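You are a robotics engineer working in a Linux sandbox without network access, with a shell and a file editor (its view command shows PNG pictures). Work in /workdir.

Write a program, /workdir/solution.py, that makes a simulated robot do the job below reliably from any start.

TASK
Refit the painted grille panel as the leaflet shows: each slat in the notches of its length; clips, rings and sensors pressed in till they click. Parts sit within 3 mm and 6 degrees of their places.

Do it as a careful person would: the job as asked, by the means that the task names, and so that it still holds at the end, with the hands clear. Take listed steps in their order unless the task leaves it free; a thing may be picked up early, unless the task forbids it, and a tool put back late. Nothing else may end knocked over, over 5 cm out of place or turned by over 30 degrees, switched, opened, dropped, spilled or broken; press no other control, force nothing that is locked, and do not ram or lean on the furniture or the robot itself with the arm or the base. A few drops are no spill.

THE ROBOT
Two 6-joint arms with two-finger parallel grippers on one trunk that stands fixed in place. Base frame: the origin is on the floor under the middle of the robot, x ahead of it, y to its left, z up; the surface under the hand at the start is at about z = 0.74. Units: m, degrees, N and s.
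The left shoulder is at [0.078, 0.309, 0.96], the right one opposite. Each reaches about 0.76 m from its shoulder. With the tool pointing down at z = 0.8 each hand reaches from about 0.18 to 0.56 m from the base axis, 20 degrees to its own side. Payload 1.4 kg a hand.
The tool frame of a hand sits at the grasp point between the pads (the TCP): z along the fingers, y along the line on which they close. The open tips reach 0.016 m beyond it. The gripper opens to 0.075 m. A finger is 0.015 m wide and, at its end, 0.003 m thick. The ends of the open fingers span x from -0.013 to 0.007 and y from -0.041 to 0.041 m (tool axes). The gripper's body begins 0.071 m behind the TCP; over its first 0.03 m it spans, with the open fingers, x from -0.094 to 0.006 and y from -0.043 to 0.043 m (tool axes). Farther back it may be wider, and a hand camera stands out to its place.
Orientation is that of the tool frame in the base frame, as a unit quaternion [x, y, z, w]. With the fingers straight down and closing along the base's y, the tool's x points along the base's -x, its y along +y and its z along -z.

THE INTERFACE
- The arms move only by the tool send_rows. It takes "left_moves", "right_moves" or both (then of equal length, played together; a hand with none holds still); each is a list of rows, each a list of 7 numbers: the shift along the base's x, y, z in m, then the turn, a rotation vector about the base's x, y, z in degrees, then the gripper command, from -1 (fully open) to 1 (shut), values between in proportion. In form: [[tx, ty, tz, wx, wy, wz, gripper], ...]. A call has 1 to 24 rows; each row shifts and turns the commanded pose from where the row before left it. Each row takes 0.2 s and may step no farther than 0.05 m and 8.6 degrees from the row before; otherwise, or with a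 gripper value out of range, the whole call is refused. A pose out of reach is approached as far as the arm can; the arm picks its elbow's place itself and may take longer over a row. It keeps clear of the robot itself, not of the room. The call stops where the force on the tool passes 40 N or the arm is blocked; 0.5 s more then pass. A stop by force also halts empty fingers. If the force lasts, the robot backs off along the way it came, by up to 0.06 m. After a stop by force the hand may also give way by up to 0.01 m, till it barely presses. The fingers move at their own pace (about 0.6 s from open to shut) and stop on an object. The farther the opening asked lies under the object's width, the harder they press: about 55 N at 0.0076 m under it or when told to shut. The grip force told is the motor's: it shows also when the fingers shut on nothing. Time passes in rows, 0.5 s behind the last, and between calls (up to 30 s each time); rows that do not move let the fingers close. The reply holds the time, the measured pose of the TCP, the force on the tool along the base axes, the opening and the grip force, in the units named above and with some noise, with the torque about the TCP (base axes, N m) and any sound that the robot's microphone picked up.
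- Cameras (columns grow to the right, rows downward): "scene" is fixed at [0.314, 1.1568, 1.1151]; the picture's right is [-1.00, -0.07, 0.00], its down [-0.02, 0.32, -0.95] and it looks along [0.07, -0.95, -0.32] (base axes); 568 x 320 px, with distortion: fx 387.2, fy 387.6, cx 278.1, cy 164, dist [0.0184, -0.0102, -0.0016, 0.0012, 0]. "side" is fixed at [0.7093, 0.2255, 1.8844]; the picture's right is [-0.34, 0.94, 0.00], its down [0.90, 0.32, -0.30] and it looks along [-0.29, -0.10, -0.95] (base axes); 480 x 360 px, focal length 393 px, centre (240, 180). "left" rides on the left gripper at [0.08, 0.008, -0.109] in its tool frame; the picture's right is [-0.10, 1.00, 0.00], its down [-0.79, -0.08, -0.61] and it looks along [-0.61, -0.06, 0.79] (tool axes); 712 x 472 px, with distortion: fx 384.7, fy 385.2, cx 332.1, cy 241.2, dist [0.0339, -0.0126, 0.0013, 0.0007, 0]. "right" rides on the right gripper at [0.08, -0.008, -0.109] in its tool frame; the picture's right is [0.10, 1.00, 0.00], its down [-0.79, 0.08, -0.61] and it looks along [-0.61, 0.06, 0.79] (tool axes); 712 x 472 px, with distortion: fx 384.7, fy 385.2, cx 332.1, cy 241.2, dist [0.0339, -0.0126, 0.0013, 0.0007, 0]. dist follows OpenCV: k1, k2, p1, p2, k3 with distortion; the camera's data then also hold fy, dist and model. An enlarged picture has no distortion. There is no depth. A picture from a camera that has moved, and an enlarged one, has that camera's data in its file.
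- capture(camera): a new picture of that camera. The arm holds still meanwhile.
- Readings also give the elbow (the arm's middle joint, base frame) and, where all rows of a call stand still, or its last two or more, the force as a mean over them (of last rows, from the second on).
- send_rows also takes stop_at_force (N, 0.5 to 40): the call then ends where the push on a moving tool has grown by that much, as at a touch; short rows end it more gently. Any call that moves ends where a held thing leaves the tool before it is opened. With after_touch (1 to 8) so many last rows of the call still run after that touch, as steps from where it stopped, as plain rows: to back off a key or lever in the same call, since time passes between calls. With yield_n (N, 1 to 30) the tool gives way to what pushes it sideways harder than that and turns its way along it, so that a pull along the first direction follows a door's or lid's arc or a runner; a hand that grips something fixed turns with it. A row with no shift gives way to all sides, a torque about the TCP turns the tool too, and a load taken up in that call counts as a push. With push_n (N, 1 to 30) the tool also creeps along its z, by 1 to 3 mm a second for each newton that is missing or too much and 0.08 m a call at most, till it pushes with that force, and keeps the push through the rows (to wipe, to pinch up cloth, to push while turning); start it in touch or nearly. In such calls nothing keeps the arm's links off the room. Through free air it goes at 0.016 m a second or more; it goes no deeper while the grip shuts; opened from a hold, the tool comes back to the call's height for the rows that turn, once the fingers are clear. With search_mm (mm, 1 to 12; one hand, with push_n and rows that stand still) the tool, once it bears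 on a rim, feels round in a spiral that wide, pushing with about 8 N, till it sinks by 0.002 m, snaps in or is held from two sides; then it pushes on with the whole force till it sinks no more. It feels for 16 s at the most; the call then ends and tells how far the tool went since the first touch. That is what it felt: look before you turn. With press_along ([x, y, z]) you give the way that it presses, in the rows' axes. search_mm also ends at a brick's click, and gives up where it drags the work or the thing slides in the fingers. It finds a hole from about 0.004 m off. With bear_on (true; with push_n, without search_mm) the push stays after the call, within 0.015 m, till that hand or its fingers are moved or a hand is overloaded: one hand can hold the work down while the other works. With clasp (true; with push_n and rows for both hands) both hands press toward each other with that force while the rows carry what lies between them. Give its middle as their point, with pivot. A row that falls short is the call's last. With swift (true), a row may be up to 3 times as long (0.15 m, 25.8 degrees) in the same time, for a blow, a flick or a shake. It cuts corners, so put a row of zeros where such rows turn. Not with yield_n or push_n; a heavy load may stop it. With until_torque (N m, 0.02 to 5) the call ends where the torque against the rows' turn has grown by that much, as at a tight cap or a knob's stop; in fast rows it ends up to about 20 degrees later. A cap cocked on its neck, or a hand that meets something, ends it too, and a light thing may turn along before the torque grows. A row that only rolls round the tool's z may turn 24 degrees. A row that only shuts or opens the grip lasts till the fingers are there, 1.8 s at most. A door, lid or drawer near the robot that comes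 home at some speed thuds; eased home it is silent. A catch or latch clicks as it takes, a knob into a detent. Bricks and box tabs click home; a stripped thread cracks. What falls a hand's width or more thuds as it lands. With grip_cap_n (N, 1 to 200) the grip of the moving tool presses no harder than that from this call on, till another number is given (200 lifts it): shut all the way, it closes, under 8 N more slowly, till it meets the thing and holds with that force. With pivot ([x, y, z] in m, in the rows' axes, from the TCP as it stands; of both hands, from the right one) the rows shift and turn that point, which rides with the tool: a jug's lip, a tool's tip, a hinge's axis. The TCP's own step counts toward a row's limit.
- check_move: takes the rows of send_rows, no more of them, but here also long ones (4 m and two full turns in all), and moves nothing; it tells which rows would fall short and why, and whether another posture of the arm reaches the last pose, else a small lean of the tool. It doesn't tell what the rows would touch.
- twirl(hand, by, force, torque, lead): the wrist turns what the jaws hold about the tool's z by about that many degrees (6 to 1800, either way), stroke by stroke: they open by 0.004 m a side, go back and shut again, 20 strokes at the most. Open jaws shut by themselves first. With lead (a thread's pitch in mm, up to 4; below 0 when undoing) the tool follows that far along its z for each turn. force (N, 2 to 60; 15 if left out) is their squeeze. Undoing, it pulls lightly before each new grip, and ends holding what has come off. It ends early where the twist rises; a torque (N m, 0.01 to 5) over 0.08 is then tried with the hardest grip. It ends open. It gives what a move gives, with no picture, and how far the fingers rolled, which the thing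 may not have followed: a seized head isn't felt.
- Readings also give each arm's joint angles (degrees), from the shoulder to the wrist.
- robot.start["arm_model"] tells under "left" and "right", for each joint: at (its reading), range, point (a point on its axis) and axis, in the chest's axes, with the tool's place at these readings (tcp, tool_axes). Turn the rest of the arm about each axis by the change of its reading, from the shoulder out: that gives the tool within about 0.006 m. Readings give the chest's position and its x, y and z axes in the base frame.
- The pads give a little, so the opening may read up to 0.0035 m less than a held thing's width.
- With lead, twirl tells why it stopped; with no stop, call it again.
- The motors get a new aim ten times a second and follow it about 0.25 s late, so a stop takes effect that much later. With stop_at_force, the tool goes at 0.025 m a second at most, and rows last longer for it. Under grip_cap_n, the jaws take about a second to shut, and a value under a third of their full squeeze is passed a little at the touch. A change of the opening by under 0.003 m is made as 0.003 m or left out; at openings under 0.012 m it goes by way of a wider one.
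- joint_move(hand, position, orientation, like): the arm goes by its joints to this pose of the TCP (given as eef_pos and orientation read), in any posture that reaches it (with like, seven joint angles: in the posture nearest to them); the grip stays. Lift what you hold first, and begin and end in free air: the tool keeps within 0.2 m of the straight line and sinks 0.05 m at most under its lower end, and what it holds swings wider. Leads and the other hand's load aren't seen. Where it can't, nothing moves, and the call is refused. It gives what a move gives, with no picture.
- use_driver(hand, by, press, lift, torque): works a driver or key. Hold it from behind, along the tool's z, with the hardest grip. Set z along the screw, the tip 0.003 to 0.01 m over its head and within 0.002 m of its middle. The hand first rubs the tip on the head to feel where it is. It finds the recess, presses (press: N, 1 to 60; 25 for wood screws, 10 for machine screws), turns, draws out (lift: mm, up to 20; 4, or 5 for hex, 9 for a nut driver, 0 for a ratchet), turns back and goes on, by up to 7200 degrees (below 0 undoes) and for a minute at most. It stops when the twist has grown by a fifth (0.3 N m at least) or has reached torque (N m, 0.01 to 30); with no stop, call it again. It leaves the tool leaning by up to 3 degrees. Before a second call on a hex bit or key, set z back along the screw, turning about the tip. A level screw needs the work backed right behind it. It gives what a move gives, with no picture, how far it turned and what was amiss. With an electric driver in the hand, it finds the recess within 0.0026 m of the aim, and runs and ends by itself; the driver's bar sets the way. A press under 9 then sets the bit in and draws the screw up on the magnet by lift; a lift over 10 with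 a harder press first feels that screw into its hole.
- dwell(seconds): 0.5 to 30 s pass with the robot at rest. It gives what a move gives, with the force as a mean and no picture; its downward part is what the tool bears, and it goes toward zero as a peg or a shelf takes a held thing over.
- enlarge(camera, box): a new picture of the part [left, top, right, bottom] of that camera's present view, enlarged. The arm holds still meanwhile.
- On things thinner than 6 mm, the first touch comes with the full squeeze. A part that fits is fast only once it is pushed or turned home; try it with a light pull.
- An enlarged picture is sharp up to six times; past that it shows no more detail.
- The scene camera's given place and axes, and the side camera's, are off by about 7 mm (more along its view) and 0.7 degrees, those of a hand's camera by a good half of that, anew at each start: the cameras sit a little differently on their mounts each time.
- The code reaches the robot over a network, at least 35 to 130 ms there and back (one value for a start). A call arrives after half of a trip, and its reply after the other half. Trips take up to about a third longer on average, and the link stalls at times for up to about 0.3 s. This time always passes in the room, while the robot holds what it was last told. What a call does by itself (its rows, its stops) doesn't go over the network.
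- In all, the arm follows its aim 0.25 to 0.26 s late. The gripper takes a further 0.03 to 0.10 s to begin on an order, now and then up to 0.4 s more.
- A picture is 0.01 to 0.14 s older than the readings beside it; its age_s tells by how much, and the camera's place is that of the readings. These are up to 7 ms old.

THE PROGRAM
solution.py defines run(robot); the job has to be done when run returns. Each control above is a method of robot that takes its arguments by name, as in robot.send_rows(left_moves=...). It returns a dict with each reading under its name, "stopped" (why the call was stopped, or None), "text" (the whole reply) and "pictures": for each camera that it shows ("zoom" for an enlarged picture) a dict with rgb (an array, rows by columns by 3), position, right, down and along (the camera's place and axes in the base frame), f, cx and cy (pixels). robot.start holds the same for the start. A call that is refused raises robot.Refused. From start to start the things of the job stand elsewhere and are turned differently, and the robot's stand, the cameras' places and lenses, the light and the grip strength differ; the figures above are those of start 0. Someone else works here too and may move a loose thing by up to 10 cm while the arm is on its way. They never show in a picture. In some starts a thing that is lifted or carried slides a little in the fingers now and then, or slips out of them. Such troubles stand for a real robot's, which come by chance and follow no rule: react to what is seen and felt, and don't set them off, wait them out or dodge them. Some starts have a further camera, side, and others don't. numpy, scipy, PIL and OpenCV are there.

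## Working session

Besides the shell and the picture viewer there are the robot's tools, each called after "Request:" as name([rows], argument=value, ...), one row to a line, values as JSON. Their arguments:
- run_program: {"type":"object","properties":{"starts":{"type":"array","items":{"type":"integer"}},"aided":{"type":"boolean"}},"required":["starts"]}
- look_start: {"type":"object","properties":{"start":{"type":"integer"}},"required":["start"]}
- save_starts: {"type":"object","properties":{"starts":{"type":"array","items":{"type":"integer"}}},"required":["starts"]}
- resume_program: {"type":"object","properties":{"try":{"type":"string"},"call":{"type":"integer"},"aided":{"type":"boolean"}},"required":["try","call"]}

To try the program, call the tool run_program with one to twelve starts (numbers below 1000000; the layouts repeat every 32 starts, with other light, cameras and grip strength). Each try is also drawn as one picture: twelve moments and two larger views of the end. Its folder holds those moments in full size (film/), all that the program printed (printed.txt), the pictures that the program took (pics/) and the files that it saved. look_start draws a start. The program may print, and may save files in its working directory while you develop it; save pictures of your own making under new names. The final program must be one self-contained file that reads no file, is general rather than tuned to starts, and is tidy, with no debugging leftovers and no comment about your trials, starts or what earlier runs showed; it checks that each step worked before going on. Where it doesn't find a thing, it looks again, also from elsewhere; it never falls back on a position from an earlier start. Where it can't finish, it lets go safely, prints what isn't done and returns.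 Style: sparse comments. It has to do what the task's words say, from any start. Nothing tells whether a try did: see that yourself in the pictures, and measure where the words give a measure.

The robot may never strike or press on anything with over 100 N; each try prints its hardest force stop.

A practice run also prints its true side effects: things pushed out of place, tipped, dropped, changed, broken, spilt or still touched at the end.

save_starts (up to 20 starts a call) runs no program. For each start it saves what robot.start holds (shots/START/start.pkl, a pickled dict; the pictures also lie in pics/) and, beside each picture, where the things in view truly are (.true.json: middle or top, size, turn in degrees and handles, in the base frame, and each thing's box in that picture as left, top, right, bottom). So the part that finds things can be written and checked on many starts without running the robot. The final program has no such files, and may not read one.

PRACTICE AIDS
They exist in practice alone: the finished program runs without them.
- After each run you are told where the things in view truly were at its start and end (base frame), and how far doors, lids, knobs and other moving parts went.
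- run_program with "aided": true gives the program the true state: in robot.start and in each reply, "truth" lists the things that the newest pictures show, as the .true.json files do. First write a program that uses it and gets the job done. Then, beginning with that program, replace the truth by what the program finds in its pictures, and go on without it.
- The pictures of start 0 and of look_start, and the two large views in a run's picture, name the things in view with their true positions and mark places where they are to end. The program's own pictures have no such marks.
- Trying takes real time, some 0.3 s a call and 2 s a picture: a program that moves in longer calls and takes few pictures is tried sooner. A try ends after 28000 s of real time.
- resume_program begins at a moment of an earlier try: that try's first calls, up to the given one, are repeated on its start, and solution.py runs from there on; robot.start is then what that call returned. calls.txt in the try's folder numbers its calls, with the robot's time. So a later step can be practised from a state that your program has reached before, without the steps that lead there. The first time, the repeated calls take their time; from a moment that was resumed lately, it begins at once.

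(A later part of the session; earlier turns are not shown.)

```bash
cd /workdir && cat src/d_search.py
```

```text
# ---------------------------------------------------------------- finding things

def blueness(rgb):
    rgb = rgb.astype(np.float32)
    return np.clip(((rgb[..., 2] - rgb[..., 0]) / (rgb.mean(-1) + 20) - 0.1) / 0.25, 0, 1)


class Overhead:
    """A view redrawn as from straight above, on level planes. Columns run along x, rows along y."""

    def __init__(self, view, low, high, step):
        self.view, self.low, self.step = view, np.array(low), step
        self.x, self.y = np.meshgrid(*(np.arange(a, b, step, dtype=np.float32) for a, b in zip(low, high)))

    def layer(self, z):
        uv = self.view.project(np.dstack([self.x, self.y, np.full_like(self.x, z)])).astype(np.float32)
        return cv2.remap(self.view.rgb, uv, None, cv2.INTER_LINEAR, borderMode=cv2.BORDER_REPLICATE), self.view.sees(uv)


def sharpness(view, cameras, points, margin=20):
    """How well a camera like that of view would show level things at points from each pose, from 0 to 0.75."""
    local = apply(inv(cameras), points)
    uv = view.project(apply(view.T, local))
    rays = points - cameras[:, None, :3, 3]
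    detail = view.f[0] * MM * -rays[..., 2] / (rays ** 2).sum(-1)
    seen = view.inside(uv, margin) & view.sees(uv) & (local[..., 2] > 0.05)
    return (np.minimum(detail ** 2, 0.75) * seen).astype(np.float32)


def sight_panel(view, turns):
    """Where the panel is by its paint alone, and the share of the paint that shows there."""
    top = Overhead(view, (-0.45, -0.6), (0.45, 0.6), 4 * MM)
    rgb, seen = top.layer(0)
    paint = (blueness(rgb) - 0.4) * seen
    u, v = np.meshgrid(span(236, 4), span(236, 4))
    found = []
    for a in turns:
        x, y = u * np.cos(a) + v * np.sin(a), np.abs(v * np.cos(a) - u * np.sin(a))
        face = (np.abs(x) < 75) & (y < np.minimum(220, 231 + 0.55 * x)) & ((np.abs(x) > 53) | (y > 98 + x / 4)) & (np.hypot(x - 22, y - 181) > 21)
        match = cv2.filter2D(paint.astype(np.float32), -1, face / (0.6 * face.sum()), borderType=cv2.BORDER_CONSTANT)
        k = match.argmax()
        found.append((match.flat[k], shift(top.x.flat[k], top.y.flat[k]) @ spin(a)))
    return max(found, key=lambda item: item[0])


def fit_fingers(views, width):
    """The camera's true pose in the tool frame, from views that are placed in that frame."""
    hand, view = hand_shape(width), views[0]
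    offsets = grid(span(14 * MM, 0.7 * MM), span(14 * MM, 0.7 * MM), span(8 * MM, 4 * MM)) @ view.T[:3, :3].T
    poses = shift(*offsets.T)
    start = poses[edge_scores(view, hand, np.eye(4), poses).argmax()]
    fit = refine(views, hand, start, [5 * MM] * 3 + [0.25 * DEG] * 3, view.eye, rounds=((6, 3), (5, 2), (3, 1), (3, 0.6)), anchor=np.eye(4))
    return inv(fit.T) @ view.T, fit.score


def find_leaflet(view):
    steps = grid(span(0.1, 4 * MM), span(0.2, 5 * MM), [0], [0], [0], span(8 * DEG, 2 * DEG))
    others, fits = [(PANEL, np.eye(4))], []
    for yaw in (-17 * DEG, 0, 17 * DEG):
        T = shift(0.2, 0, TABLE) @ spin(yaw)
        poses = nudged(T, steps, T[:3, 3])
        T = poses[edge_scores(view, LEAFLET, T, poses, others, 3).argmax()]
        fits.append(refine([view], LEAFLET, T, (0.02, 0.02, 0.001, 0.002, 0.03, 0.1), T[:3, 3], others, ((8, 4), (5, 2), (3, 1))))
    best = max(fits, key=lambda fit: fit.score * (fit.count > 25))
    return best.T if best.score > 0.5 and best.count > 25 else None


class Evidence:
    """What several views show on level planes over a patch of table or panel: edges by direction, and tones."""

    STEP, LEVELS, RIM = 2 * MM, np.array([6, 11, 15, 21, 26]) * MM, 66
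    DARK, LIGHT, WHITE, WOOD = 8, 9, 10, 11

    def __init__(self, views, low, high, ground, fixtures):
        self.low, self.ground = np.array(low), ground
        self.cells = np.ceil((np.array(high) - low) / self.STEP / 4).astype(int) * 4
        sums = np.zeros((len(self.LEVELS), 13, *self.cells), np.uint16)
        coarse = self.low + self.STEP * (4 * grid(*(np.arange(n // 4) for n in self.cells)) + 1.5)
        coarse = np.c_[coarse, np.full(len(coarse), ground + 14 * MM)]
        scene = Scene(fixtures)
        for view in views:
            weight = 30 * sharpness(view, view.T[None], coarse, 3)[0]
            lit = np.nonzero(weight > 2)[0]
            if len(lit):
                weight[lit] *= scene.cast(view.eye, unit(coarse[lit] - view.eye))[0] > np.linalg.norm(coarse[lit] - view.eye, axis=1)
                self.gather(view, (weight * (weight > 2)).astype(np.uint16).reshape(self.cells // 4).repeat(4, 0).repeat(4, 1), sums)
        self.maps = np.zeros((len(self.LEVELS), 12, *(self.cells + 2 * self.RIM)), np.uint8)
        for level, layer in enumerate(sums):
            self.maps[level, :, self.RIM:-self.RIM, self.RIM:-self.RIM] = layer[:12] * (255 / np.maximum(layer[12], 1)).astype(np.float32)

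    def gather(self, view, weights, sums):
        i, j = np.nonzero(weights)
        points = np.c_[self.low + self.STEP * np.c_[i, j], np.full(len(i), self.ground + 14 * MM)]
        flow = [(view.project(points + step) - view.project(points)).astype(np.float32) for step in MM * np.eye(3)[:2]]
        index = [map_index((np.cos(a) * flow[0] + np.sin(a) * flow[1])[:, ::-1] * (-1, 1), np.zeros(1)) for a in np.arange(8) * np.pi / 8]
        for level, height in enumerate(self.LEVELS):
            points[:, 2] = self.ground + height
            uv = view.project(points)
            u, v = np.clip(uv + 0.5, 0, view.size - 1).astype(np.int32).T
            rgb = view.rgb[v, u].astype(np.float32)
            dark, wood = view.darkness(rgb), (rgb[:, 0] > 1.6 * rgb[:, 2] + 8) & (rgb[:, 0] > 0.6 * view.grey)
            layers = [edge_maps(view, 2)[k, v, u] / np.float32(255) for k in index] + [dark, 1 - dark, view.whiteness(rgb), wood, 1]
            weight = 8 * weights[i, j] * view.sees(uv)
            for channel, layer in enumerate(layers):
                sums[level, channel][i, j] += (layer * weight).astype(np.uint16)

    def spots(self, kind, rest, count):
        """The poses at which a part that rests like this suits the evidence best."""
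        x, y, z, direction, channel = template(kind, rest).T
        levels = np.abs(z[:, None] - self.LEVELS).argmin(1)
        best, best_yaw = np.zeros(self.cells, np.uint16), np.zeros(self.cells, np.float32)
        for yaw in yaws_of(kind, rest):
            channels = np.where(channel < 0, np.round((direction + yaw) * 8 / np.pi) % 8, channel).astype(int)
            i, j = np.round(apply(spin(yaw), np.c_[x, y, z])[:, :2] / self.STEP).astype(int).T + self.RIM
            total = np.zeros(self.cells, np.uint16)
            for level, k, a, b in zip(levels, channels, i, j):
                total += self.maps[level, k, a:a + self.cells[0], b:b + self.cells[1]]
            best_yaw[total > best] = yaw
            best = np.maximum(best, total)
        found = []
        while len(found) < count and best.max() > 0.45 * 255 * len(x):
            cell = np.array(np.unravel_index(best.argmax(), best.shape))
            T = shift(*(self.low + self.STEP * cell), self.ground) @ spin(best_yaw[tuple(cell)]) @ kind.rests[rest]
            found.append((best.max() / 255 / len(x), T))
            taken = cv2.convexHull(np.round((apply(T, kind.shape.hull)[:, :2] - self.low) / self.STEP).astype(np.int32)[:, ::-1].copy())
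            cv2.fillConvexPoly(best, taken, 0)
            cv2.polylines(best, [taken], True, 0, 5)
        return found

    def blocks(self):
        """Wooden things on the table, as boxes."""
        wood = cv2.morphologyEx((self.maps[2, self.WOOD] > 110).astype(np.uint8), cv2.MORPH_OPEN, np.ones((5, 5), np.uint8))
        found = []
        for contour in cv2.findContours(wood, cv2.RETR_EXTERNAL, cv2.CHAIN_APPROX_SIMPLE)[0]:
            if cv2.contourArea(contour) > 200:
                s = Shape()
                s.prism((self.low + self.STEP * (cv2.boxPoints(cv2.minAreaRect(contour))[:, ::-1] - self.RIM)) / MM, -28, -8)
                found.append((s.done(), np.eye(4)))
        return found


def yaws_of(kind, rest):
    if kind.round:
        return [0.0] if abs(kind.rests[rest][2, 2]) > 0.99 else np.arange(16) * np.pi / 8
    return np.arange(0, 180 if abs(kind.rests[rest][2, 2]) > 0.99 else 360, 2 if kind in SLATS else 3) * DEG


@functools.lru_cache(None)
def template(kind, rest):
    """A resting part from above: x, y, height, and an edge's direction or else the channel of a tone."""
    T = kind.rests[rest]
    above = View({"rgb": np.zeros((400, 400, 3)), "f": 1400, "cx": 200, "cy": 200}, shift(0, 0, 1) @ turn(0, np.pi))
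    points, tangents, _ = outline(above, kind.shape, T)
    level = (np.abs(tangents[:, 2]) < 0.5) & (points[:, 2] > 3 * MM)
    rows = [thinned(np.c_[points, np.arctan2(tangents[:, 1], tangents[:, 0]), np.full(len(points), -1)][level], 48)]
    size = np.abs(apply(T, kind.shape.hull)).max(0) + 7 * MM
    points = grid(span(size[0], 1.5 * MM), span(size[1], 1.5 * MM), [10 * MM])
    rays, scene = unit(points - above.eye), Scene([(kind.shape, T)])
    depth, tone, _ = scene.cast(above.eye, rays, -1.5 * MM)
    beside = (scene.cast(above.eye, rays, 4 * MM)[2] < 0) & (scene.cast(above.eye, rays, 7 * MM)[2] == 0)
    points[:, 2] = np.where(np.isfinite(depth), 1 - depth, 10 * MM)
    for where, channel, count in ((tone == DARK, Evidence.DARK, 24), (tone == WHITE, Evidence.WHITE, 24), (beside, Evidence.LIGHT, 14)):
        rows.append(thinned(np.c_[points, np.zeros(len(points)), np.full(len(points), channel)][where], count))
    return np.vstack(rows)


def thinned(rows, count):
    return rows[np.random.default_rng(0).permutation(len(rows))[:count]]


def fit_resting(view, kind, T, others, reach=6 * MM, rise=1.5 * MM):
    """A part that rests about at T, fitted to a view and scored."""
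    middle = apply(T, kind.shape.middle)
    along = 24 * MM if kind in SLATS else reach
    axes = spin(0 if kind.round else heading(T[:3, 0]))[:3, :3]
    offsets = grid(span(max(along, reach), max(1.2 * MM, reach / 12)), span(reach, max(1.2 * MM, reach / 12)), [0]) @ axes.T
    lying = kind.round and abs(T[2, 2]) < 0.99
    fits = []
    for yaw in np.arange(8) * np.pi / 4 if lying else [0]:
        start = moved(T, np.r_[0, 0, 0, 0, 0, yaw], middle)
        turns = span(16 * DEG, 8 * DEG) if lying else [0] if kind.round else span(reach / 0.12, 0.7 * DEG)
        poses = nudged(start, np.array([np.r_[offset, 0, 0, a] for offset in offsets for a in turns]), middle)
        scores = edge_scores(view, kind.shape, start, poses, others)
        fits.append((scores.max(), poses[scores.argmax()]))
    best = Part(kind, T, 0.0)
    best.sight = 0.0
    for _, start in sorted(fits, key=lambda item: -item[0])[:3]:
        level = 4 * DEG if lying else 0.4 * DEG
        fit = refine([view], kind.shape, start, (4 * MM, 4 * MM, rise, level, level, 10 * DEG), None, others)
        like, sight = likeness(view, kind.shape, fit.T, others)
        if fit.score * like > best.score:
            best.T, best.score, best.sight, best.dev = fit.T, fit.score * like, sight, (round(fit.score, 2), round(like, 2), fit.count)
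    return best


def overlap(a, b):
    outlines = [cv2.convexHull(apply(part.T, part.shape.hull)[:, :2].astype(np.float32) * 1000) for part in (a, b)]
    return cv2.intersectConvexConvex(*outlines)[0] / min(map(cv2.contourArea, outlines))


def find_parts(views, evidence, families, others):
    """All parts of these families that the views show, the surest first."""
    jobs = []
    for family in families:
        kind = family[len(family) // 2]
        for rest in range(len(kind.rests)):
            for rough, T in evidence.spots(kind, rest, 3 * len(family) * len(kind.seats) + 2):
                corners = apply(T, kind.shape.hull)
                merits = np.array([np.sqrt(sharpness(view, view.T[None], corners, 6)[0]).mean() for view in views])
                jobs += [(k, family, T, rough) for k in np.argsort(-merits)[:2] if merits[k] > 0.7 * merits.max() > 0]
    found = []
    for k, family, T, rough in sorted(jobs, key=lambda job: job[0]):
        part = max((fit_resting(views[k], kind, T, others) for kind in family), key=lambda part: part.score)
        part.rough, part.view = rough, k  # dev
        part.score *= min(part.sight + 0.15, 1)
        found.append(part)
    parts = []
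    for part in sorted(found, key=lambda part: -part.score):
        if part.score > 0.2 and all(overlap(part, other) < 0.3 for other in parts):
            parts.append(part)
    return parts
```

```bash
cd /workdir && cat src/e_arm.py src/f_plan.py
```

```text
# ---------------------------------------------------------------- kinematics and its calibration

class Chain:
    """An arm's kinematics, for many poses at once. Angles: azimuth, shoulder, elbow, wrist pitch, wrist swing, roll."""

    def __init__(self, model, chest):
        joints = [k for k, (low, high) in enumerate(model["range"]) if high > low]
        points = apply(chest, np.array(model["point"])[joints])
        axes = unit(np.array(model["axis"])[joints] @ chest[:3, :3].T)
        tool = chest @ frame(model["tool_axes"], model["tcp"])
        wrist = points[5] + axes[5] * ((points[4] - points[5]) @ axes[5])
        self.base = np.r_[points[0, :2], points[1, 2]]
        self.offset = norm(points[1] - self.base)
        self.links = np.array([norm(points[2] - points[1]), norm(points[3] - points[2]), norm(wrist - points[3])])
        self.wrist = apply(inv(tool), wrist)
        at = self.angles(tool)[0]
        turned = self.pose(at + 0.01 * np.eye(6))
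        signs = np.sign([gap(tool, T)[3:] @ axis for T, axis in zip(turned, axes)])
        spans = (np.array(model["range"])[joints] - np.array(model["at"])[joints, None]) * DEG
        self.limits = np.sort(at[:, None] + signs[:, None] * spans, 1)

    def joints(self, q):
        """Where the elbow, the wrist's pitch joint and the wrist's middle are."""
        pitch = np.cumsum(q[..., 1:4], -1)
        out, up = self.offset + np.cumsum(self.links * np.sin(pitch), -1), np.cumsum(self.links * np.cos(pitch), -1)
        return self.base + np.stack([out * np.cos(q[..., :1]), out * np.sin(q[..., :1]), up], -1)

    def pose(self, q):
        T = turn(2, q[..., 0]) @ turn(1, q[..., 1:4].sum(-1)) @ turn(0, q[..., 4]) @ turn(2, q[..., 5])
        T[..., :3, 3] = self.joints(q)[..., 2, :] - T[..., :3, :3] @ self.wrist
        return T

    def angles(self, T):
        """The angles for poses, or for the nearest ones in reach, and by how much those fall short."""
        wrist = T[..., :3, 3] + T[..., :3, :3] @ self.wrist - self.base
        azimuth = np.arctan2(wrist[..., 1], wrist[..., 0])
        M = turn(2, -azimuth) @ T
        pitch = np.arctan2(M[..., 0, 2], M[..., 2, 2]) % (2 * np.pi)
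        upper, fore, last = self.links
        out = np.hypot(wrist[..., 0], wrist[..., 1]) - self.offset - last * np.sin(pitch)
        up = wrist[..., 2] - last * np.cos(pitch)
        longest = np.sqrt(upper ** 2 + fore ** 2 + 2 * upper * fore * np.cos(4 * DEG))
        length = np.minimum(np.hypot(out, up), longest)
        elbow = np.arccos(np.clip((length ** 2 - upper ** 2 - fore ** 2) / (2 * upper * fore), -1, 1))
        shoulder = np.arctan2(out, up) - np.arctan2(fore * np.sin(elbow), upper + fore * np.cos(elbow))
        swing, roll = -np.arcsin(np.clip(M[..., 1, 2], -1, 1)), np.arctan2(M[..., 1, 0], M[..., 1, 1])
        return np.stack([azimuth, shoulder, elbow, pitch - shoulder - elbow, swing, roll], -1), np.hypot(out, up) - length

    def slack(self, q):
        """How far the joint that is nearest to its limit is from it; a straight elbow counts as a limit."""
        return np.minimum(np.minimum(q - self.limits[:, 0], self.limits[:, 1] - q).min(-1), q[..., 2] - 10 * DEG)


UNMODELLED = np.diag([(0.7 * MM) ** 2] * 3 + [(0.13 * DEG) ** 2] * 3)


def weight_moments(q):
    lean = np.sin(np.cumsum(q[..., 1:4], -1)) * (0.76, 0.47, 0.15)
    return np.cumsum(lean[..., ::-1], -1)[..., ::-1]


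class Calibration:
    """Where the panel stands, and each arm's joint offsets, sag and camera mount, fitted to all views of the panel."""

    def __init__(self, chains):
        self.chains = chains
        self.slots = {side: slice(6 + 15 * k, 21 + 15 * k) for k, side in enumerate(chains)}
        self.mounts = {}
        self.views = []
        self.prior = np.r_[0.5, 0.15, 0.768, 0, 0, 0, np.zeros(30)]
        arm = np.r_[[2 * DEG] * 6, [0.8 * DEG] * 3, [0.7 * MM] * 3, [0.25 * DEG] * 3]
        self.sigma = np.r_[0.3, 0.3, 3 * MM, 0.1 * DEG, 0.1 * DEG, 20 * DEG, arm, arm]
        self.values = self.prior.copy()
        self.spread = np.diag(self.sigma)

    def panel(self, values=None):
        return nudge(np.eye(4), (self.values if values is None else values)[:6])

    def mount(self, side, values=None):
        return nudge(self.mounts[side], (self.values if values is None else values)[self.slots[side]][9:])

    def offsets(self, side, q, values=None):
        own = (self.values if values is None else values)[self.slots[side]]
        result = np.zeros(q.shape) + own[:6]
        result[..., 1:4] += own[6:9] * weight_moments(q)
        return result

    def tool(self, side, q, values=None):
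        """The true pose in the world for angles as they are read."""
        return inv(self.panel(values)) @ self.chains[side].pose(q + self.offsets(side, q, values))

    def angles(self, side, T):
        q, short = self.chains[side].angles(self.panel() @ T)
        return q - self.offsets(side, q - self.offsets(side, q)), short

    def misses(self, values):
        result = np.zeros((len(self.views), 6))
        for side in self.mounts:
            own = [k for k, view in enumerate(self.views) if view[0] == side]
            if own:
                q, seen, weights = (np.array([self.views[k][column] for k in own]) for column in (1, 2, 3))
                model = self.tool(side, q, values) @ self.mount(side, values)
                result[own] = (weights @ gap(model, seen)[..., None])[..., 0]
        return result

    def add(self, side, q, camera, cov):
        self.views.append((side, q, camera, np.linalg.inv(np.linalg.cholesky(cov + UNMODELLED))))
        for attempt in range(3):
            misses = self.misses(self.values)
            trust = 1 / np.sqrt(1 + (misses ** 2).sum(1, keepdims=True) / (40 if attempt else 4000))
            J = np.array([((self.misses(self.values + step) - misses) * trust).ravel() * 1e3 for step in np.diag(self.sigma) / 1e3]).T
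            pull = J.T @ (misses * trust).ravel() + (self.values - self.prior) / self.sigma
            cov = np.linalg.inv(J.T @ J + np.eye(len(pull)))
            self.values = self.values - self.sigma * (cov @ pull)
        self.spread = self.sigma[:, None] * np.linalg.cholesky(cov)

    def doubt(self, side, q):
        """The covariance of the camera's pose as it is reckoned for these angles."""
        poses = np.array([self.tool(side, q, values) @ self.mount(side, values) for values in self.values + self.spread.T / 100])
        J = gap(self.tool(side, q) @ self.mount(side), poses) * 100
        return J.T @ J + UNMODELLED


# ---------------------------------------------------------------- an arm

OPEN = 75 * MM


class Trouble(Exception):
    """A step didn't go as planned."""


class Arm:
    """Moves in the world's frame. Rows always start from the pose as read, so each move also mends the last one's error."""

    def __init__(self, robot, side, calibration):
        self.robot, self.side, self.calibration = robot, side, calibration
        self.chain = calibration.chains[side]
        self.take(robot.start)
        self.opening = self.width
        self.nominal_mount = inv(self.read) @ camera_pose(robot.start["pictures"][side])
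        calibration.mounts[side] = self.nominal_mount
        self.error = np.zeros(6)
        self.sounds = ""

    def take(self, reply):
        self.read = pose(Rotation.from_quat(reply[self.side + "_orientation"]).as_matrix(), reply[self.side + "_eef_pos"])
        self.q = self.chain.angles(self.read)[0]
        self.width = reply[self.side + "_gripper_width"]
        self.force = np.array(reply[self.side + "_contact_force"])

    @property
    def mount(self):
        return self.calibration.mount(self.side)

    @property
    def tool(self):
        return nudge(self.calibration.tool(self.side, self.q), self.error)

    def send(self, steps, **options):
        """Plays steps (shift, turn) as rows. Returns why they were stopped, or None."""
        grip = float(np.clip(1 - 2 * self.opening / OPEN, -1, 1))
        rows = [[*map(float, step[:3]), *map(float, step[3:] / DEG), grip] for step in np.asarray(steps, float)]
        for batch in batches(rows, 24):
            reply = self.robot.send_rows(**{self.side + "_moves": batch}, **options)
            self.take(reply)
            self.sounds += reply["text"]
            if reply["stopped"]:
                return reply["stopped"]
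        return None

    def steps(self, legs, pace=35 * MM):
        """Steps along legs of poses, with a halt between one leg and the next."""
        steps, here = [], self.read
        for leg in legs:
            wanted = np.array([nudge(T, -self.error) for T in leg])
            aims = np.concatenate([[here], self.chain.pose(self.calibration.angles(self.side, wanted)[0])])
            moves = gap(aims[:-1], aims[1:])
            times = np.r_[0, np.cumsum(np.maximum(np.linalg.norm(moves[:, :3], axis=1) / pace, np.linalg.norm(moves[:, 3:], axis=1) / (7 * DEG)) + 1e-6)]
            marks = np.interp(np.linspace(0, times[-1], int(np.ceil(times[-1])) + 1), times, np.arange(len(aims)))
            index = np.minimum(marks.astype(int), len(moves) - 1)
            aims = np.array([nudge(aims[k], (mark - k) * moves[k]) for k, mark in zip(index, marks)])
            steps += [np.zeros(6)] * bool(steps) + list(gap(aims[:-1], aims[1:]))
            here = aims[-1]
        return steps

    def move(self, *poses, pace=35 * MM, **options):
        return self.send(self.steps([[T] for T in poses], pace), **options)

    def settle(self, T, within=0.5 * MM, lever=0.06, tries=4):
        """Moves to T and mends what the joints' friction leaves over. An angle counts as its arc at lever."""
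        for _ in range(tries):
            miss = gap(self.tool, T)
            if norm(miss[:3]) < within and norm(miss[3:]) * lever < within:
                break
            if self.move(T):
                raise Trouble("the hand was stopped on its way")

    def grip(self, opening):
        self.opening = min(opening, OPEN)
        self.send([np.zeros(6)])

    def picture(self, box=None):
        if box is None:
            return self.robot.capture(camera=self.side)["pictures"][self.side]
        return self.robot.enlarge(camera=self.side, box=[float(edge) for edge in box])["pictures"]["zoom"]

    def look(self):
        picture = self.picture()
        self.read = camera_pose(picture) @ inv(self.nominal_mount)
        self.q = self.chain.angles(self.read)[0]
        return View(picture, self.tool @ self.mount, [(hand_shape(self.width), inv(self.mount))])


# ---------------------------------------------------------------- keeping clear of things

class Relief:
    """How high everything stands over the table, in whole mm on a 1 mm grid, widened by each of MARGINS."""

    LOW, CELLS, MARGINS = np.array([-0.75, -0.9]), (1400, 1800), (0, 2, 5, 12)

    def __init__(self, placed, under=None):
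        heights = np.zeros(self.CELLS, np.uint8) if under is None else under.maps[0].copy()
        for shape, T in placed:
            for corners, planes in zip(shape.corners, Scene([(shape, T)]).planes):
                cells = (apply(T, corners)[:, :2] - self.LOW) / MM
                low, high = np.clip([cells.min(0), cells.max(0) + 1], 0, self.CELLS).astype(int)
                x, y = (self.LOW[k] + (np.arange(low[k], high[k]) + 0.5) * MM for k in (0, 1))
                top, bottom = np.full((len(x), len(y)), 9.0), np.full((len(x), len(y)), -9.0)
                for a, b, c, d in np.unique(planes, axis=0):
                    level = -(a * x[:, None] + b * y + d) / (c if abs(c) > 1e-6 else 1e-6)
                    top, bottom = (np.minimum(top, level), bottom) if c > -1e-6 else (top, np.maximum(bottom, level))
                patch = heights[low[0]:high[0], low[1]:high[1]]
                patch[:] = np.maximum(patch, np.clip((top - TABLE) / MM + 0.5, 0, 255) * (top > bottom))
        self.maps = np.array([cv2.dilate(heights, cv2.getStructuringElement(cv2.MORPH_ELLIPSE, (2 * m + 1,) * 2)) for m in self.MARGINS])

    def height(self, points, level=0):
        cell = np.clip((points[..., :2] - self.LOW) / MM, 0, np.array(self.CELLS) - 1).astype(np.int32)
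        return self.maps[level, cell[..., 0], cell[..., 1]] * MM + TABLE

    def depth(self, poses, points, level):
        """How far points riding on each pose lie under the relief; those marked for it keep 5 mm more away."""
        wide = points[:, 3].astype(int)
        levels, result = np.maximum(level, 2 * wide), []
        for batch in batches(poses, 500):
            placed = apply(batch.astype(np.float32), points[:, :3])
            result.append((self.height(placed, levels) + 5 * MM * wide - placed[..., 2]).max(1))
        return np.concatenate(result + [[]])


def tool_turn(yaw, tilt=0.0, lean=0.0):
    """yaw: where the camera faces. tilt: the fingers point ahead, the camera dips. lean: they point aside."""
    return spin(yaw) @ turn(1, -tilt) @ turn(0, lean) @ turn(1, np.pi)


def strain(arm, poses):
    """What poses cost for being near the arm's limits; infinite beyond them."""
    q, short = arm.calibration.angles(arm.side, poses)
    slack = arm.chain.slack(q)
    return np.where((short > 0) | (slack < 3 * DEG), np.inf, 2 * np.maximum(1 - slack / (18 * DEG), 0) ** 2)


def route(arm, goal, points, relief, above=14 * MM):
    """Legs of poses that take the hand and its load to goal over everything in between, or None."""
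    start = arm.tool
    ends = arm.calibration.angles(arm.side, np.array([start, goal]))[0]
    middle = ends.mean(0)
    tucked = np.r_[middle[0], 10 * DEG, 95 * DEG, 75 * DEG, 0, middle[5]]
    s = np.linspace(0, 1, 41)
    found = []
    for pull in (0, 0.4, 0.8):
        q = ends[0] + s[:, None] * (ends[1] - ends[0]) + pull * np.sin(np.pi * s)[:, None] * (tucked - middle)
        poses = arm.calibration.tool(arm.side, q)
        poses[:, 2, 3] = np.interp(s, (0, 1), (start[2, 3], goal[2, 3]))
        lowest = poses[:, 2, 3].copy()
        for _ in range(3):
            poses[:, 2, 3] = arch(poses[:, 2, 3] + np.maximum(relief.depth(poses, points, 3) + above, 0))
            q = arm.calibration.angles(arm.side, poses)[0]
            poses = arm.calibration.tool(arm.side, np.clip(q, *(arm.chain.limits + (2 * DEG, -2 * DEG)).T))
        if relief.depth(poses, points, 2).max() < -above / 2:
            found.append(((poses[:, 2, 3] - lowest).max() + 0.1 * pull, poses))
    if not found:
        return None
    poses = min(found, key=lambda item: item[0])[1]
    rises, sinks = norm(gap(start, poses[0])[:3]) > 3 * MM, norm(gap(goal, poses[-1])[:3]) > 3 * MM
    return [poses[:1]] * rises + [poses[1:] if sinks else [*poses[1:-1], goal]] + [[goal]] * sinks


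def arch(heights):
    """The lowest curve over these heights that has no dip."""
    return np.minimum(np.maximum.accumulate(heights), np.maximum.accumulate(heights[::-1])[::-1])


def viewpoints(arm, target, distance, points, relief):
    """Tool poses whose camera shows target just ahead of the fingertips, and what each costs."""
    radial = heading(target - apply(inv(arm.calibration.panel()), arm.chain.base))
    yaw, tilt, farther = grid(radial + span(110 * DEG, 22 * DEG), np.arange(-30, 41, 10) * DEG, (0.75, 1)).T
    poses = tool_turn(yaw, tilt)
    rays = poses[:, :3, :3] @ arm.mount[:3, :3] @ unit((0, -0.27, 1))
    poses[:, :3, 3] = target - rays * (distance * farther)[:, None] - poses[:, :3, :3] @ arm.mount[:3, 3]
    cost = strain(arm, poses) + 12 * (1 + rays[:, 2]) + 4 * (1 - farther)
    cost += 0.3 * np.abs(arm.calibration.angles(arm.side, poses)[0] - arm.q).max(1)
    cost[relief.depth(poses, points, 3) > -12 * MM] = np.inf
    return poses, cost
```

```bash
cd /workdir && cat src/g_bench.py harness.py exp/survey.py build.py off.py dv.py t5.py
```

```text
# ---------------------------------------------------------------- what is known of the bench

class Bench:
    """The arms, and all that their cameras have shown."""

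    def __init__(self, robot):
        chest = frame(robot.start["chest axes"], robot.start["chest position"])
        self.robot = robot
        self.calibration = Calibration({side: Chain(robot.start["arm_model"][side], chest) for side in ("left", "right")})
        self.arms = [Arm(robot, side, self.calibration) for side in ("left", "right")]
        self.parts = []
        self.parked = set()
        self.leaflet = None
        self.blocks = []
        self.fixed = None
        self.surveyed = False

    def from_base(self, T):
        return inv(self.calibration.panel()) @ T

    def fixtures(self):
        unknown = (box_shape((570, 950), (-250, 600), (740, 900)), self.from_base(np.eye(4)))
        return [(PANEL, np.eye(4)), (STAND, self.from_base(np.eye(4))), unknown if self.leaflet is None else (LEAFLET, self.leaflet)] + self.blocks

    def placed(self, but=None):
        return [(part.shape, part.T) for part in self.parts if part is not but]

    def relief(self, but=None):
        if not self.surveyed:
            return Relief(self.fixtures() + [(box_shape((-750, 650), (-900, 900), (-28, 50)), np.eye(4))])
        if self.fixed is None:
            self.fixed = Relief(self.fixtures())
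        return Relief(self.placed(but), self.fixed)

    def outline_of(self, arm):
        return hand_points(arm.opening, arm.mount[:3, 3])

    def travel(self, arm, goal, relief=None, points=None):
        for other in self.arms:
            if other is not arm:
                self.park(other)
        self.parked.discard(arm.side)
        self.follow(arm, goal, relief, points)

    def follow(self, arm, goal, relief=None, points=None):
        legs = route(arm, goal, self.outline_of(arm) if points is None else points, relief or self.relief())
        if legs is None:
            raise Trouble("there is no clear way for the hand")
        stopped = arm.send(arm.steps(legs))
        arm.error = np.zeros(6)
        miss = gap(arm.tool, goal)
        note("travel", arm.side, (goal[:3, 3] / MM).round(), "miss", (miss[:3] / MM).round(1), (miss[3:] / DEG).round(1), stopped)
        if stopped or norm(miss[:3]) > 25 * MM or norm(miss[3:]) > 8 * DEG:
            raise Trouble("the hand didn't get there")

    def park(self, arm):
        if arm.side not in self.parked:
            outward = np.sign(arm.chain.base[1])
            self.follow(arm, self.calibration.tool(arm.side, np.array([55 * outward, -5, 95, 85, 0, 0]) * DEG))
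            self.parked.add(arm.side)

    def locate(self, arm, view):
        """Finds the panel in a view, which tells where the hand truly is and sharpens the calibration."""
        cov = self.calibration.doubt(arm.side, arm.q)
        doubt = np.sqrt(np.trace(cov[:3, :3])) + 0.3 * np.sqrt(np.trace(cov[3:, 3:]))
        start, rounds = np.eye(4), ((8, 4), (5, 2), (3, 1), (3, 0.6))
        if doubt > 10 * MM:
            share, start = sight_panel(view, span(12 * DEG if self.calibration.views else np.pi, 3 * DEG))
            note("paint", round(share, 2))
            if share < 0.3:
                return False
            rounds = ((16, 8), (12, 6)) + rounds
        fit = refine([view], PANEL, start, 4 * cov, view.eye, self.placed(), rounds, anchor=np.eye(4))
        note("locate", arm.side, "doubt", round(doubt / MM, 1), "score", round(fit.score, 2), fit.count, "off", (gap(view.T, inv(fit.T) @ view.T) / ([MM] * 3 + [DEG] * 3)).round(2))
        if fit.count < 40 or fit.score < 0.45:
            return False
        view.T = inv(fit.T) @ view.T
        self.calibration.add(arm.side, arm.q, view.T, fit.cov)
        arm.error = gap(self.calibration.tool(arm.side, arm.q), view.T @ inv(arm.mount))
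        return True

    def view_of(self, target, distance, arms=None, unlike=()):
        """A view of target by the arm that has the best one, from another side than the views in unlike."""
        relief, options = self.relief(), []
        for arm in arms or self.arms:
            poses, cost = viewpoints(arm, np.asarray(target), distance, self.outline_of(arm), relief)
            for view in unlike:
                turned = np.linalg.norm(gap(view.T, poses @ arm.mount)[:, 3:], axis=1)
                cost = cost + 8 * np.maximum(1 - turned / (70 * DEG), 0)
            options.append((cost.min() + (arm.side in self.parked), arm, poses[cost.argmin()]))
        cost, arm, T = min(options, key=lambda option: option[0])
        if not np.isfinite(cost):
            raise Trouble("no camera can be brought there")
        self.travel(arm, T, relief)
        return arm, arm.look()

    def measure_mounts(self):
        for arm in self.arms:
            picture = self.robot.start["pictures"][arm.side]
            for _ in range(3):
                mount, score = fit_fingers([View(picture, arm.nominal_mount)], arm.width)
                note("fingers", arm.side, round(score, 2), (gap(arm.nominal_mount, mount)[:3] / MM).round(1))
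                if score > 0.7:
                    self.calibration.mounts[arm.side] = mount
                    break
                arm.move(shift(0.03, 0, 0.01) @ arm.tool)
                picture = arm.picture()
            arm.grip(0)

    def find_panel(self):
        for x, y in ((0.48, 0.15), (0.48, 0.4), (0.48, -0.1), (0.33, 0.15), (0.6, 0.15)):
            arm, view = self.view_of(self.from_base(shift(x, y, 0.76))[:3, 3], 0.38, self.arms[:1] if y > 0 else self.arms[1:])
            if self.locate(arm, view):
                return view
        raise Trouble("the panel can't be found")

    def sweep(self, sample, known):
        """Tool poses for each arm which, with the known views, show the whole table within reach."""
        x, y = grid(np.arange(0.18, 0.8, 0.03), np.arange(-0.51, 0.79, 0.03)).T
        cells = self.from_base(shift(x, y, 0.75))[np.hypot(x - 0.06, np.abs(y) - 0.3) < 0.76, :3, 3]
        relief = self.relief()
        cells = cells[Relief(self.fixtures()).height(cells) < TABLE + 10 * MM]
        wanted = 1 - sum(sharpness(view, view.T[None], cells)[0] for view in known)
        azimuth, out, z, yaw, tilt = grid(span(66 * DEG, 11 * DEG), (0.26, 0.34, 0.42, 0.48), (-0.03, 0.03, 0.08), span(108 * DEG, 27 * DEG), span(15 * DEG, 15 * DEG)).T
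        options, gains = [], []
        for arm in self.arms:
            poses = self.from_base(shift(*arm.chain.base) @ spin(azimuth) @ shift(out, 0, z) @ tool_turn(yaw, tilt))
            poses = poses[strain(arm, poses) < 1]
            poses = poses[relief.depth(poses, self.outline_of(arm), 3) < -20 * MM]
            options += [(arm, T) for T in poses]
            gains += [sharpness(sample, batch @ arm.mount, cells) for batch in batches(poses, 200)]
        gains, chosen = np.vstack(gains), []
        while len(chosen) < 16:
            worth = np.minimum(gains, np.maximum(wanted, 0)) @ np.maximum(wanted, 0)
            if worth.max() < 2:
                break
            chosen.append(options[worth.argmax()])
            wanted = wanted - gains[worth.argmax()]
        return chosen

    def survey(self):
        self.measure_mounts()
        views, adrift = [self.find_panel()], []
        for arm in self.arms:
            near = np.sign(self.from_base(shift(*arm.chain.base))[1, 3]) * (0.05 if arm.side == "left" else 0.14)
            own = []
            for distance in (0.33, 0.3, 0.24, 0.3):
                own.append(self.view_of((0, near, 0), distance, [arm], own)[1])
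                self.locate(arm, own[-1])
            views += own
            if arm is self.arms[0]:
                self.travel(arm, self.from_base(shift(0.42, self.calibration.values[1], 0.93) @ tool_turn(0, 15 * DEG)))
                views.append(arm.look())
                self.locate(arm, views[-1])
                stations = self.sweep(views[-1], views)
            poses = [T for owner, T in stations if owner is arm]
            while poses:
                apart = np.abs(self.calibration.angles(arm.side, np.array(poses))[0] - arm.q).max(1)
                self.travel(arm, poses.pop(apart.argmin()))
                views.append(arm.look())
                if not self.locate(arm, views[-1]):
                    adrift.append((arm, arm.q, views[-1]))
        for arm, q, view in adrift:
            view.T = self.calibration.tool(arm.side, q) @ arm.mount
        return views


# ---------------------------------------------------------------- dev harness
import pickle as _pickle, time as _time, traceback as _tb, os as _os
_LOG = None
_REC = None


def note(*a):
    if _LOG is not None:
        with np.printoptions(suppress=True, linewidth=200):
            print("[%d %.0fs]" % (_REC.n, _REC.t), *a, file=_LOG, flush=True)


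def keep(name, thing):
    if _LOG is not None:
        _pickle.dump(thing, open(name + ".pkl", "wb"))


class Recorder:
    def __init__(self, robot, n=0):
        self.robot, self.start, self.Refused, self.n, self.t = robot, robot.start, robot.Refused, n, 0
        self.file = open("calls.pkl", "wb")
        self.truth = {}
        self.last = robot.start
        _pickle.dump(("start", {}, robot.start), self.file)

    def __getattr__(self, name):
        def call(**k):
            r = getattr(self.robot, name)(**k)
            self.n += 1
            self.t = r.get("time", self.t)
            self.last = r
            s = dict(r)
            s["pictures"] = {c: {a: b for a, b in p.items() if a != "rgb"} for c, p in r.get("pictures", {}).items()}
            _pickle.dump((name, k, s), self.file)
            self.file.flush()
            return r
        return call


def begin(robot, n=0):
    global _LOG, _REC
    _LOG = open("log.txt", "w")
    _REC = Recorder(robot, n)
    return _REC
def pack(view):
    return dict(rgb=view.rgb,f=view.f[0],fy=view.f[1],cx=view.centre[0]+.5,cy=view.centre[1]+.5,dist=view.dist,T=view.T,rider=view.riders[0][1])
def run(robot):
    robot=begin(robot)
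    b=Bench(robot)
    try:
        views=b.survey()
        keep('survey',dict(views=[pack(v) for v in views],values=b.calibration.values,mounts=b.calibration.mounts,cal=b.calibration.views))
        note('values',(b.calibration.values/b.calibration.sigma).round(1),b.calibration.values[:6].round(4))
    except Exception:
        note(_tb.format_exc()); print('EXC')
    note('cpu',_time.process_time())
"""build.py [exp.py | final]: core.py for offline use; solution.py = core + harness + experiment, or the final program."""
import glob,sys,re
src=''.join(open(f).read() for f in sorted(glob.glob('/workdir/src/[a-z]_*.py')))
dev=src+open('/workdir/harness.py').read()
open('/workdir/core.py','w').write(dev)
if 'final' in sys.argv:
    out=''.join(l for l in src.splitlines(True) if not re.match(r'\s*(note|keep)\(',l) and not l.rstrip().endswith('# dev'))
    compile(out,'solution.py','exec')
    open('/workdir/solution.py','w').write(out)
elif len(sys.argv)>1:
    open('/workdir/solution.py','w').write(dev+'\n\n'+open(sys.argv[1]).read())
from dv import *
import tab,time,sys
from types import SimpleNamespace as NS
def load(s,run='010'):
    d=pickle.load(open(f'runs/{run}_start{s}/survey.pkl','rb'))
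    views=[View(p,p['T'],[(hand_shape(0.0),p['rider'])]) for p in d['views']]
    P=nudge(np.eye(4),d['values'][:6])
    return views,P,d
def truth(s,P):
    out=[]
    for t in tab.truth(s%32):
        out.append((t['name'],apply(inv(P),t['centre']),t['yaw']*DEG-heading(P[:3,0]),t['tilt']))
    return out
from core import *
import pickle
from mont import mont
def draw(view,items,sc=1,others=(),crop=None):
    im=cv2.resize(view.rgb[:,:,::-1],None,fx=sc,fy=sc,interpolation=cv2.INTER_CUBIC); U=[]
    for k,(shape,T) in enumerate(items):
        p,t,s=outline(view,shape,T,list(others)+[x for j,x in enumerate(items) if j!=k])
        if not len(p): continue
        uv,n=image_edges(view,p,t); uv=(uv+0.5)*sc-0.5; U.append(uv)
        for u,nn,ss in zip(uv,n,s):
            cv2.circle(im,(int(u[0]*16),int(u[1]*16)),12,(0,255,255) if ss==0 else (0,0,255),-1,cv2.LINE_AA,4)
    if crop and U:
        U=np.vstack(U); c=(U.min(0)+U.max(0))/2; h=max(np.ptp(U[:,0])/1.5,np.ptp(U[:,1]))/2+crop
        im=cv2.getRectSubPix(im,(int(h*3),int(h*2)),tuple(map(float,c)))
    return im
from off import *
for s in map(int,sys.argv[1:]):
    views,P,d=load(s); t=time.time()
    g=[v.table_grey() for v in views]; grey=np.median([x for x in g if x])
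    for v,x in zip(views,g): v.grey=x or grey
    L=find_leaflet(views[5]); fx=[(PANEL,np.eye(4)),(STAND,inv(P)),(LEAFLET,L)]
    c=apply(inv(P),[(0.15,-.53,0),(0.15,.8,0),(.8,-.53,0),(.8,.8,0)])[:,:2]
    E=Evidence(views,c.min(0),c.max(0),TABLE,fx); t1=time.time()-t
    B=E.blocks(); parts=find_parts(views,E,FAMILIES,fx+B); tr=truth(s,P)
    print('start',s,'grey',[round(x) for x in g if x],'blocks',len(B),'t',round(t1,1),round(time.time()-t,1))
    used=set()
    for p in parts:
        k=min(range(16),key=lambda k:norm(tr[k][1]-p.middle)); e=(p.middle-tr[k][1])/MM
        ok=norm(e)<8 and tr[k][0]==p.kind.name
        if ok: used.add(k)
        if not ok or p.score<0.7 or norm(e)>4: print('  ','ok ' if ok else 'BAD',p.kind.name,round(p.score,2),p.dev,round(p.sight,2),'rough',round(p.rough,2),'view',p.view,(p.middle/MM).round(),e.round(1) if norm(e)<30 else '',tr[k][0] if norm(e)<30 and not ok else '')
    print('   missed',[(tr[k][0],(tr[k][1]/MM).round()) for k in range(16) if k not in used])
    im=np.dstack([E.maps[2,8],E.maps[2,:8].max(0),E.maps[2,11]//2+E.maps[4,10]//2])[66:-66,66:-66].copy()
    cv2.imwrite(f'tmp/ev{s}.png',im[::-1,::-1])
```

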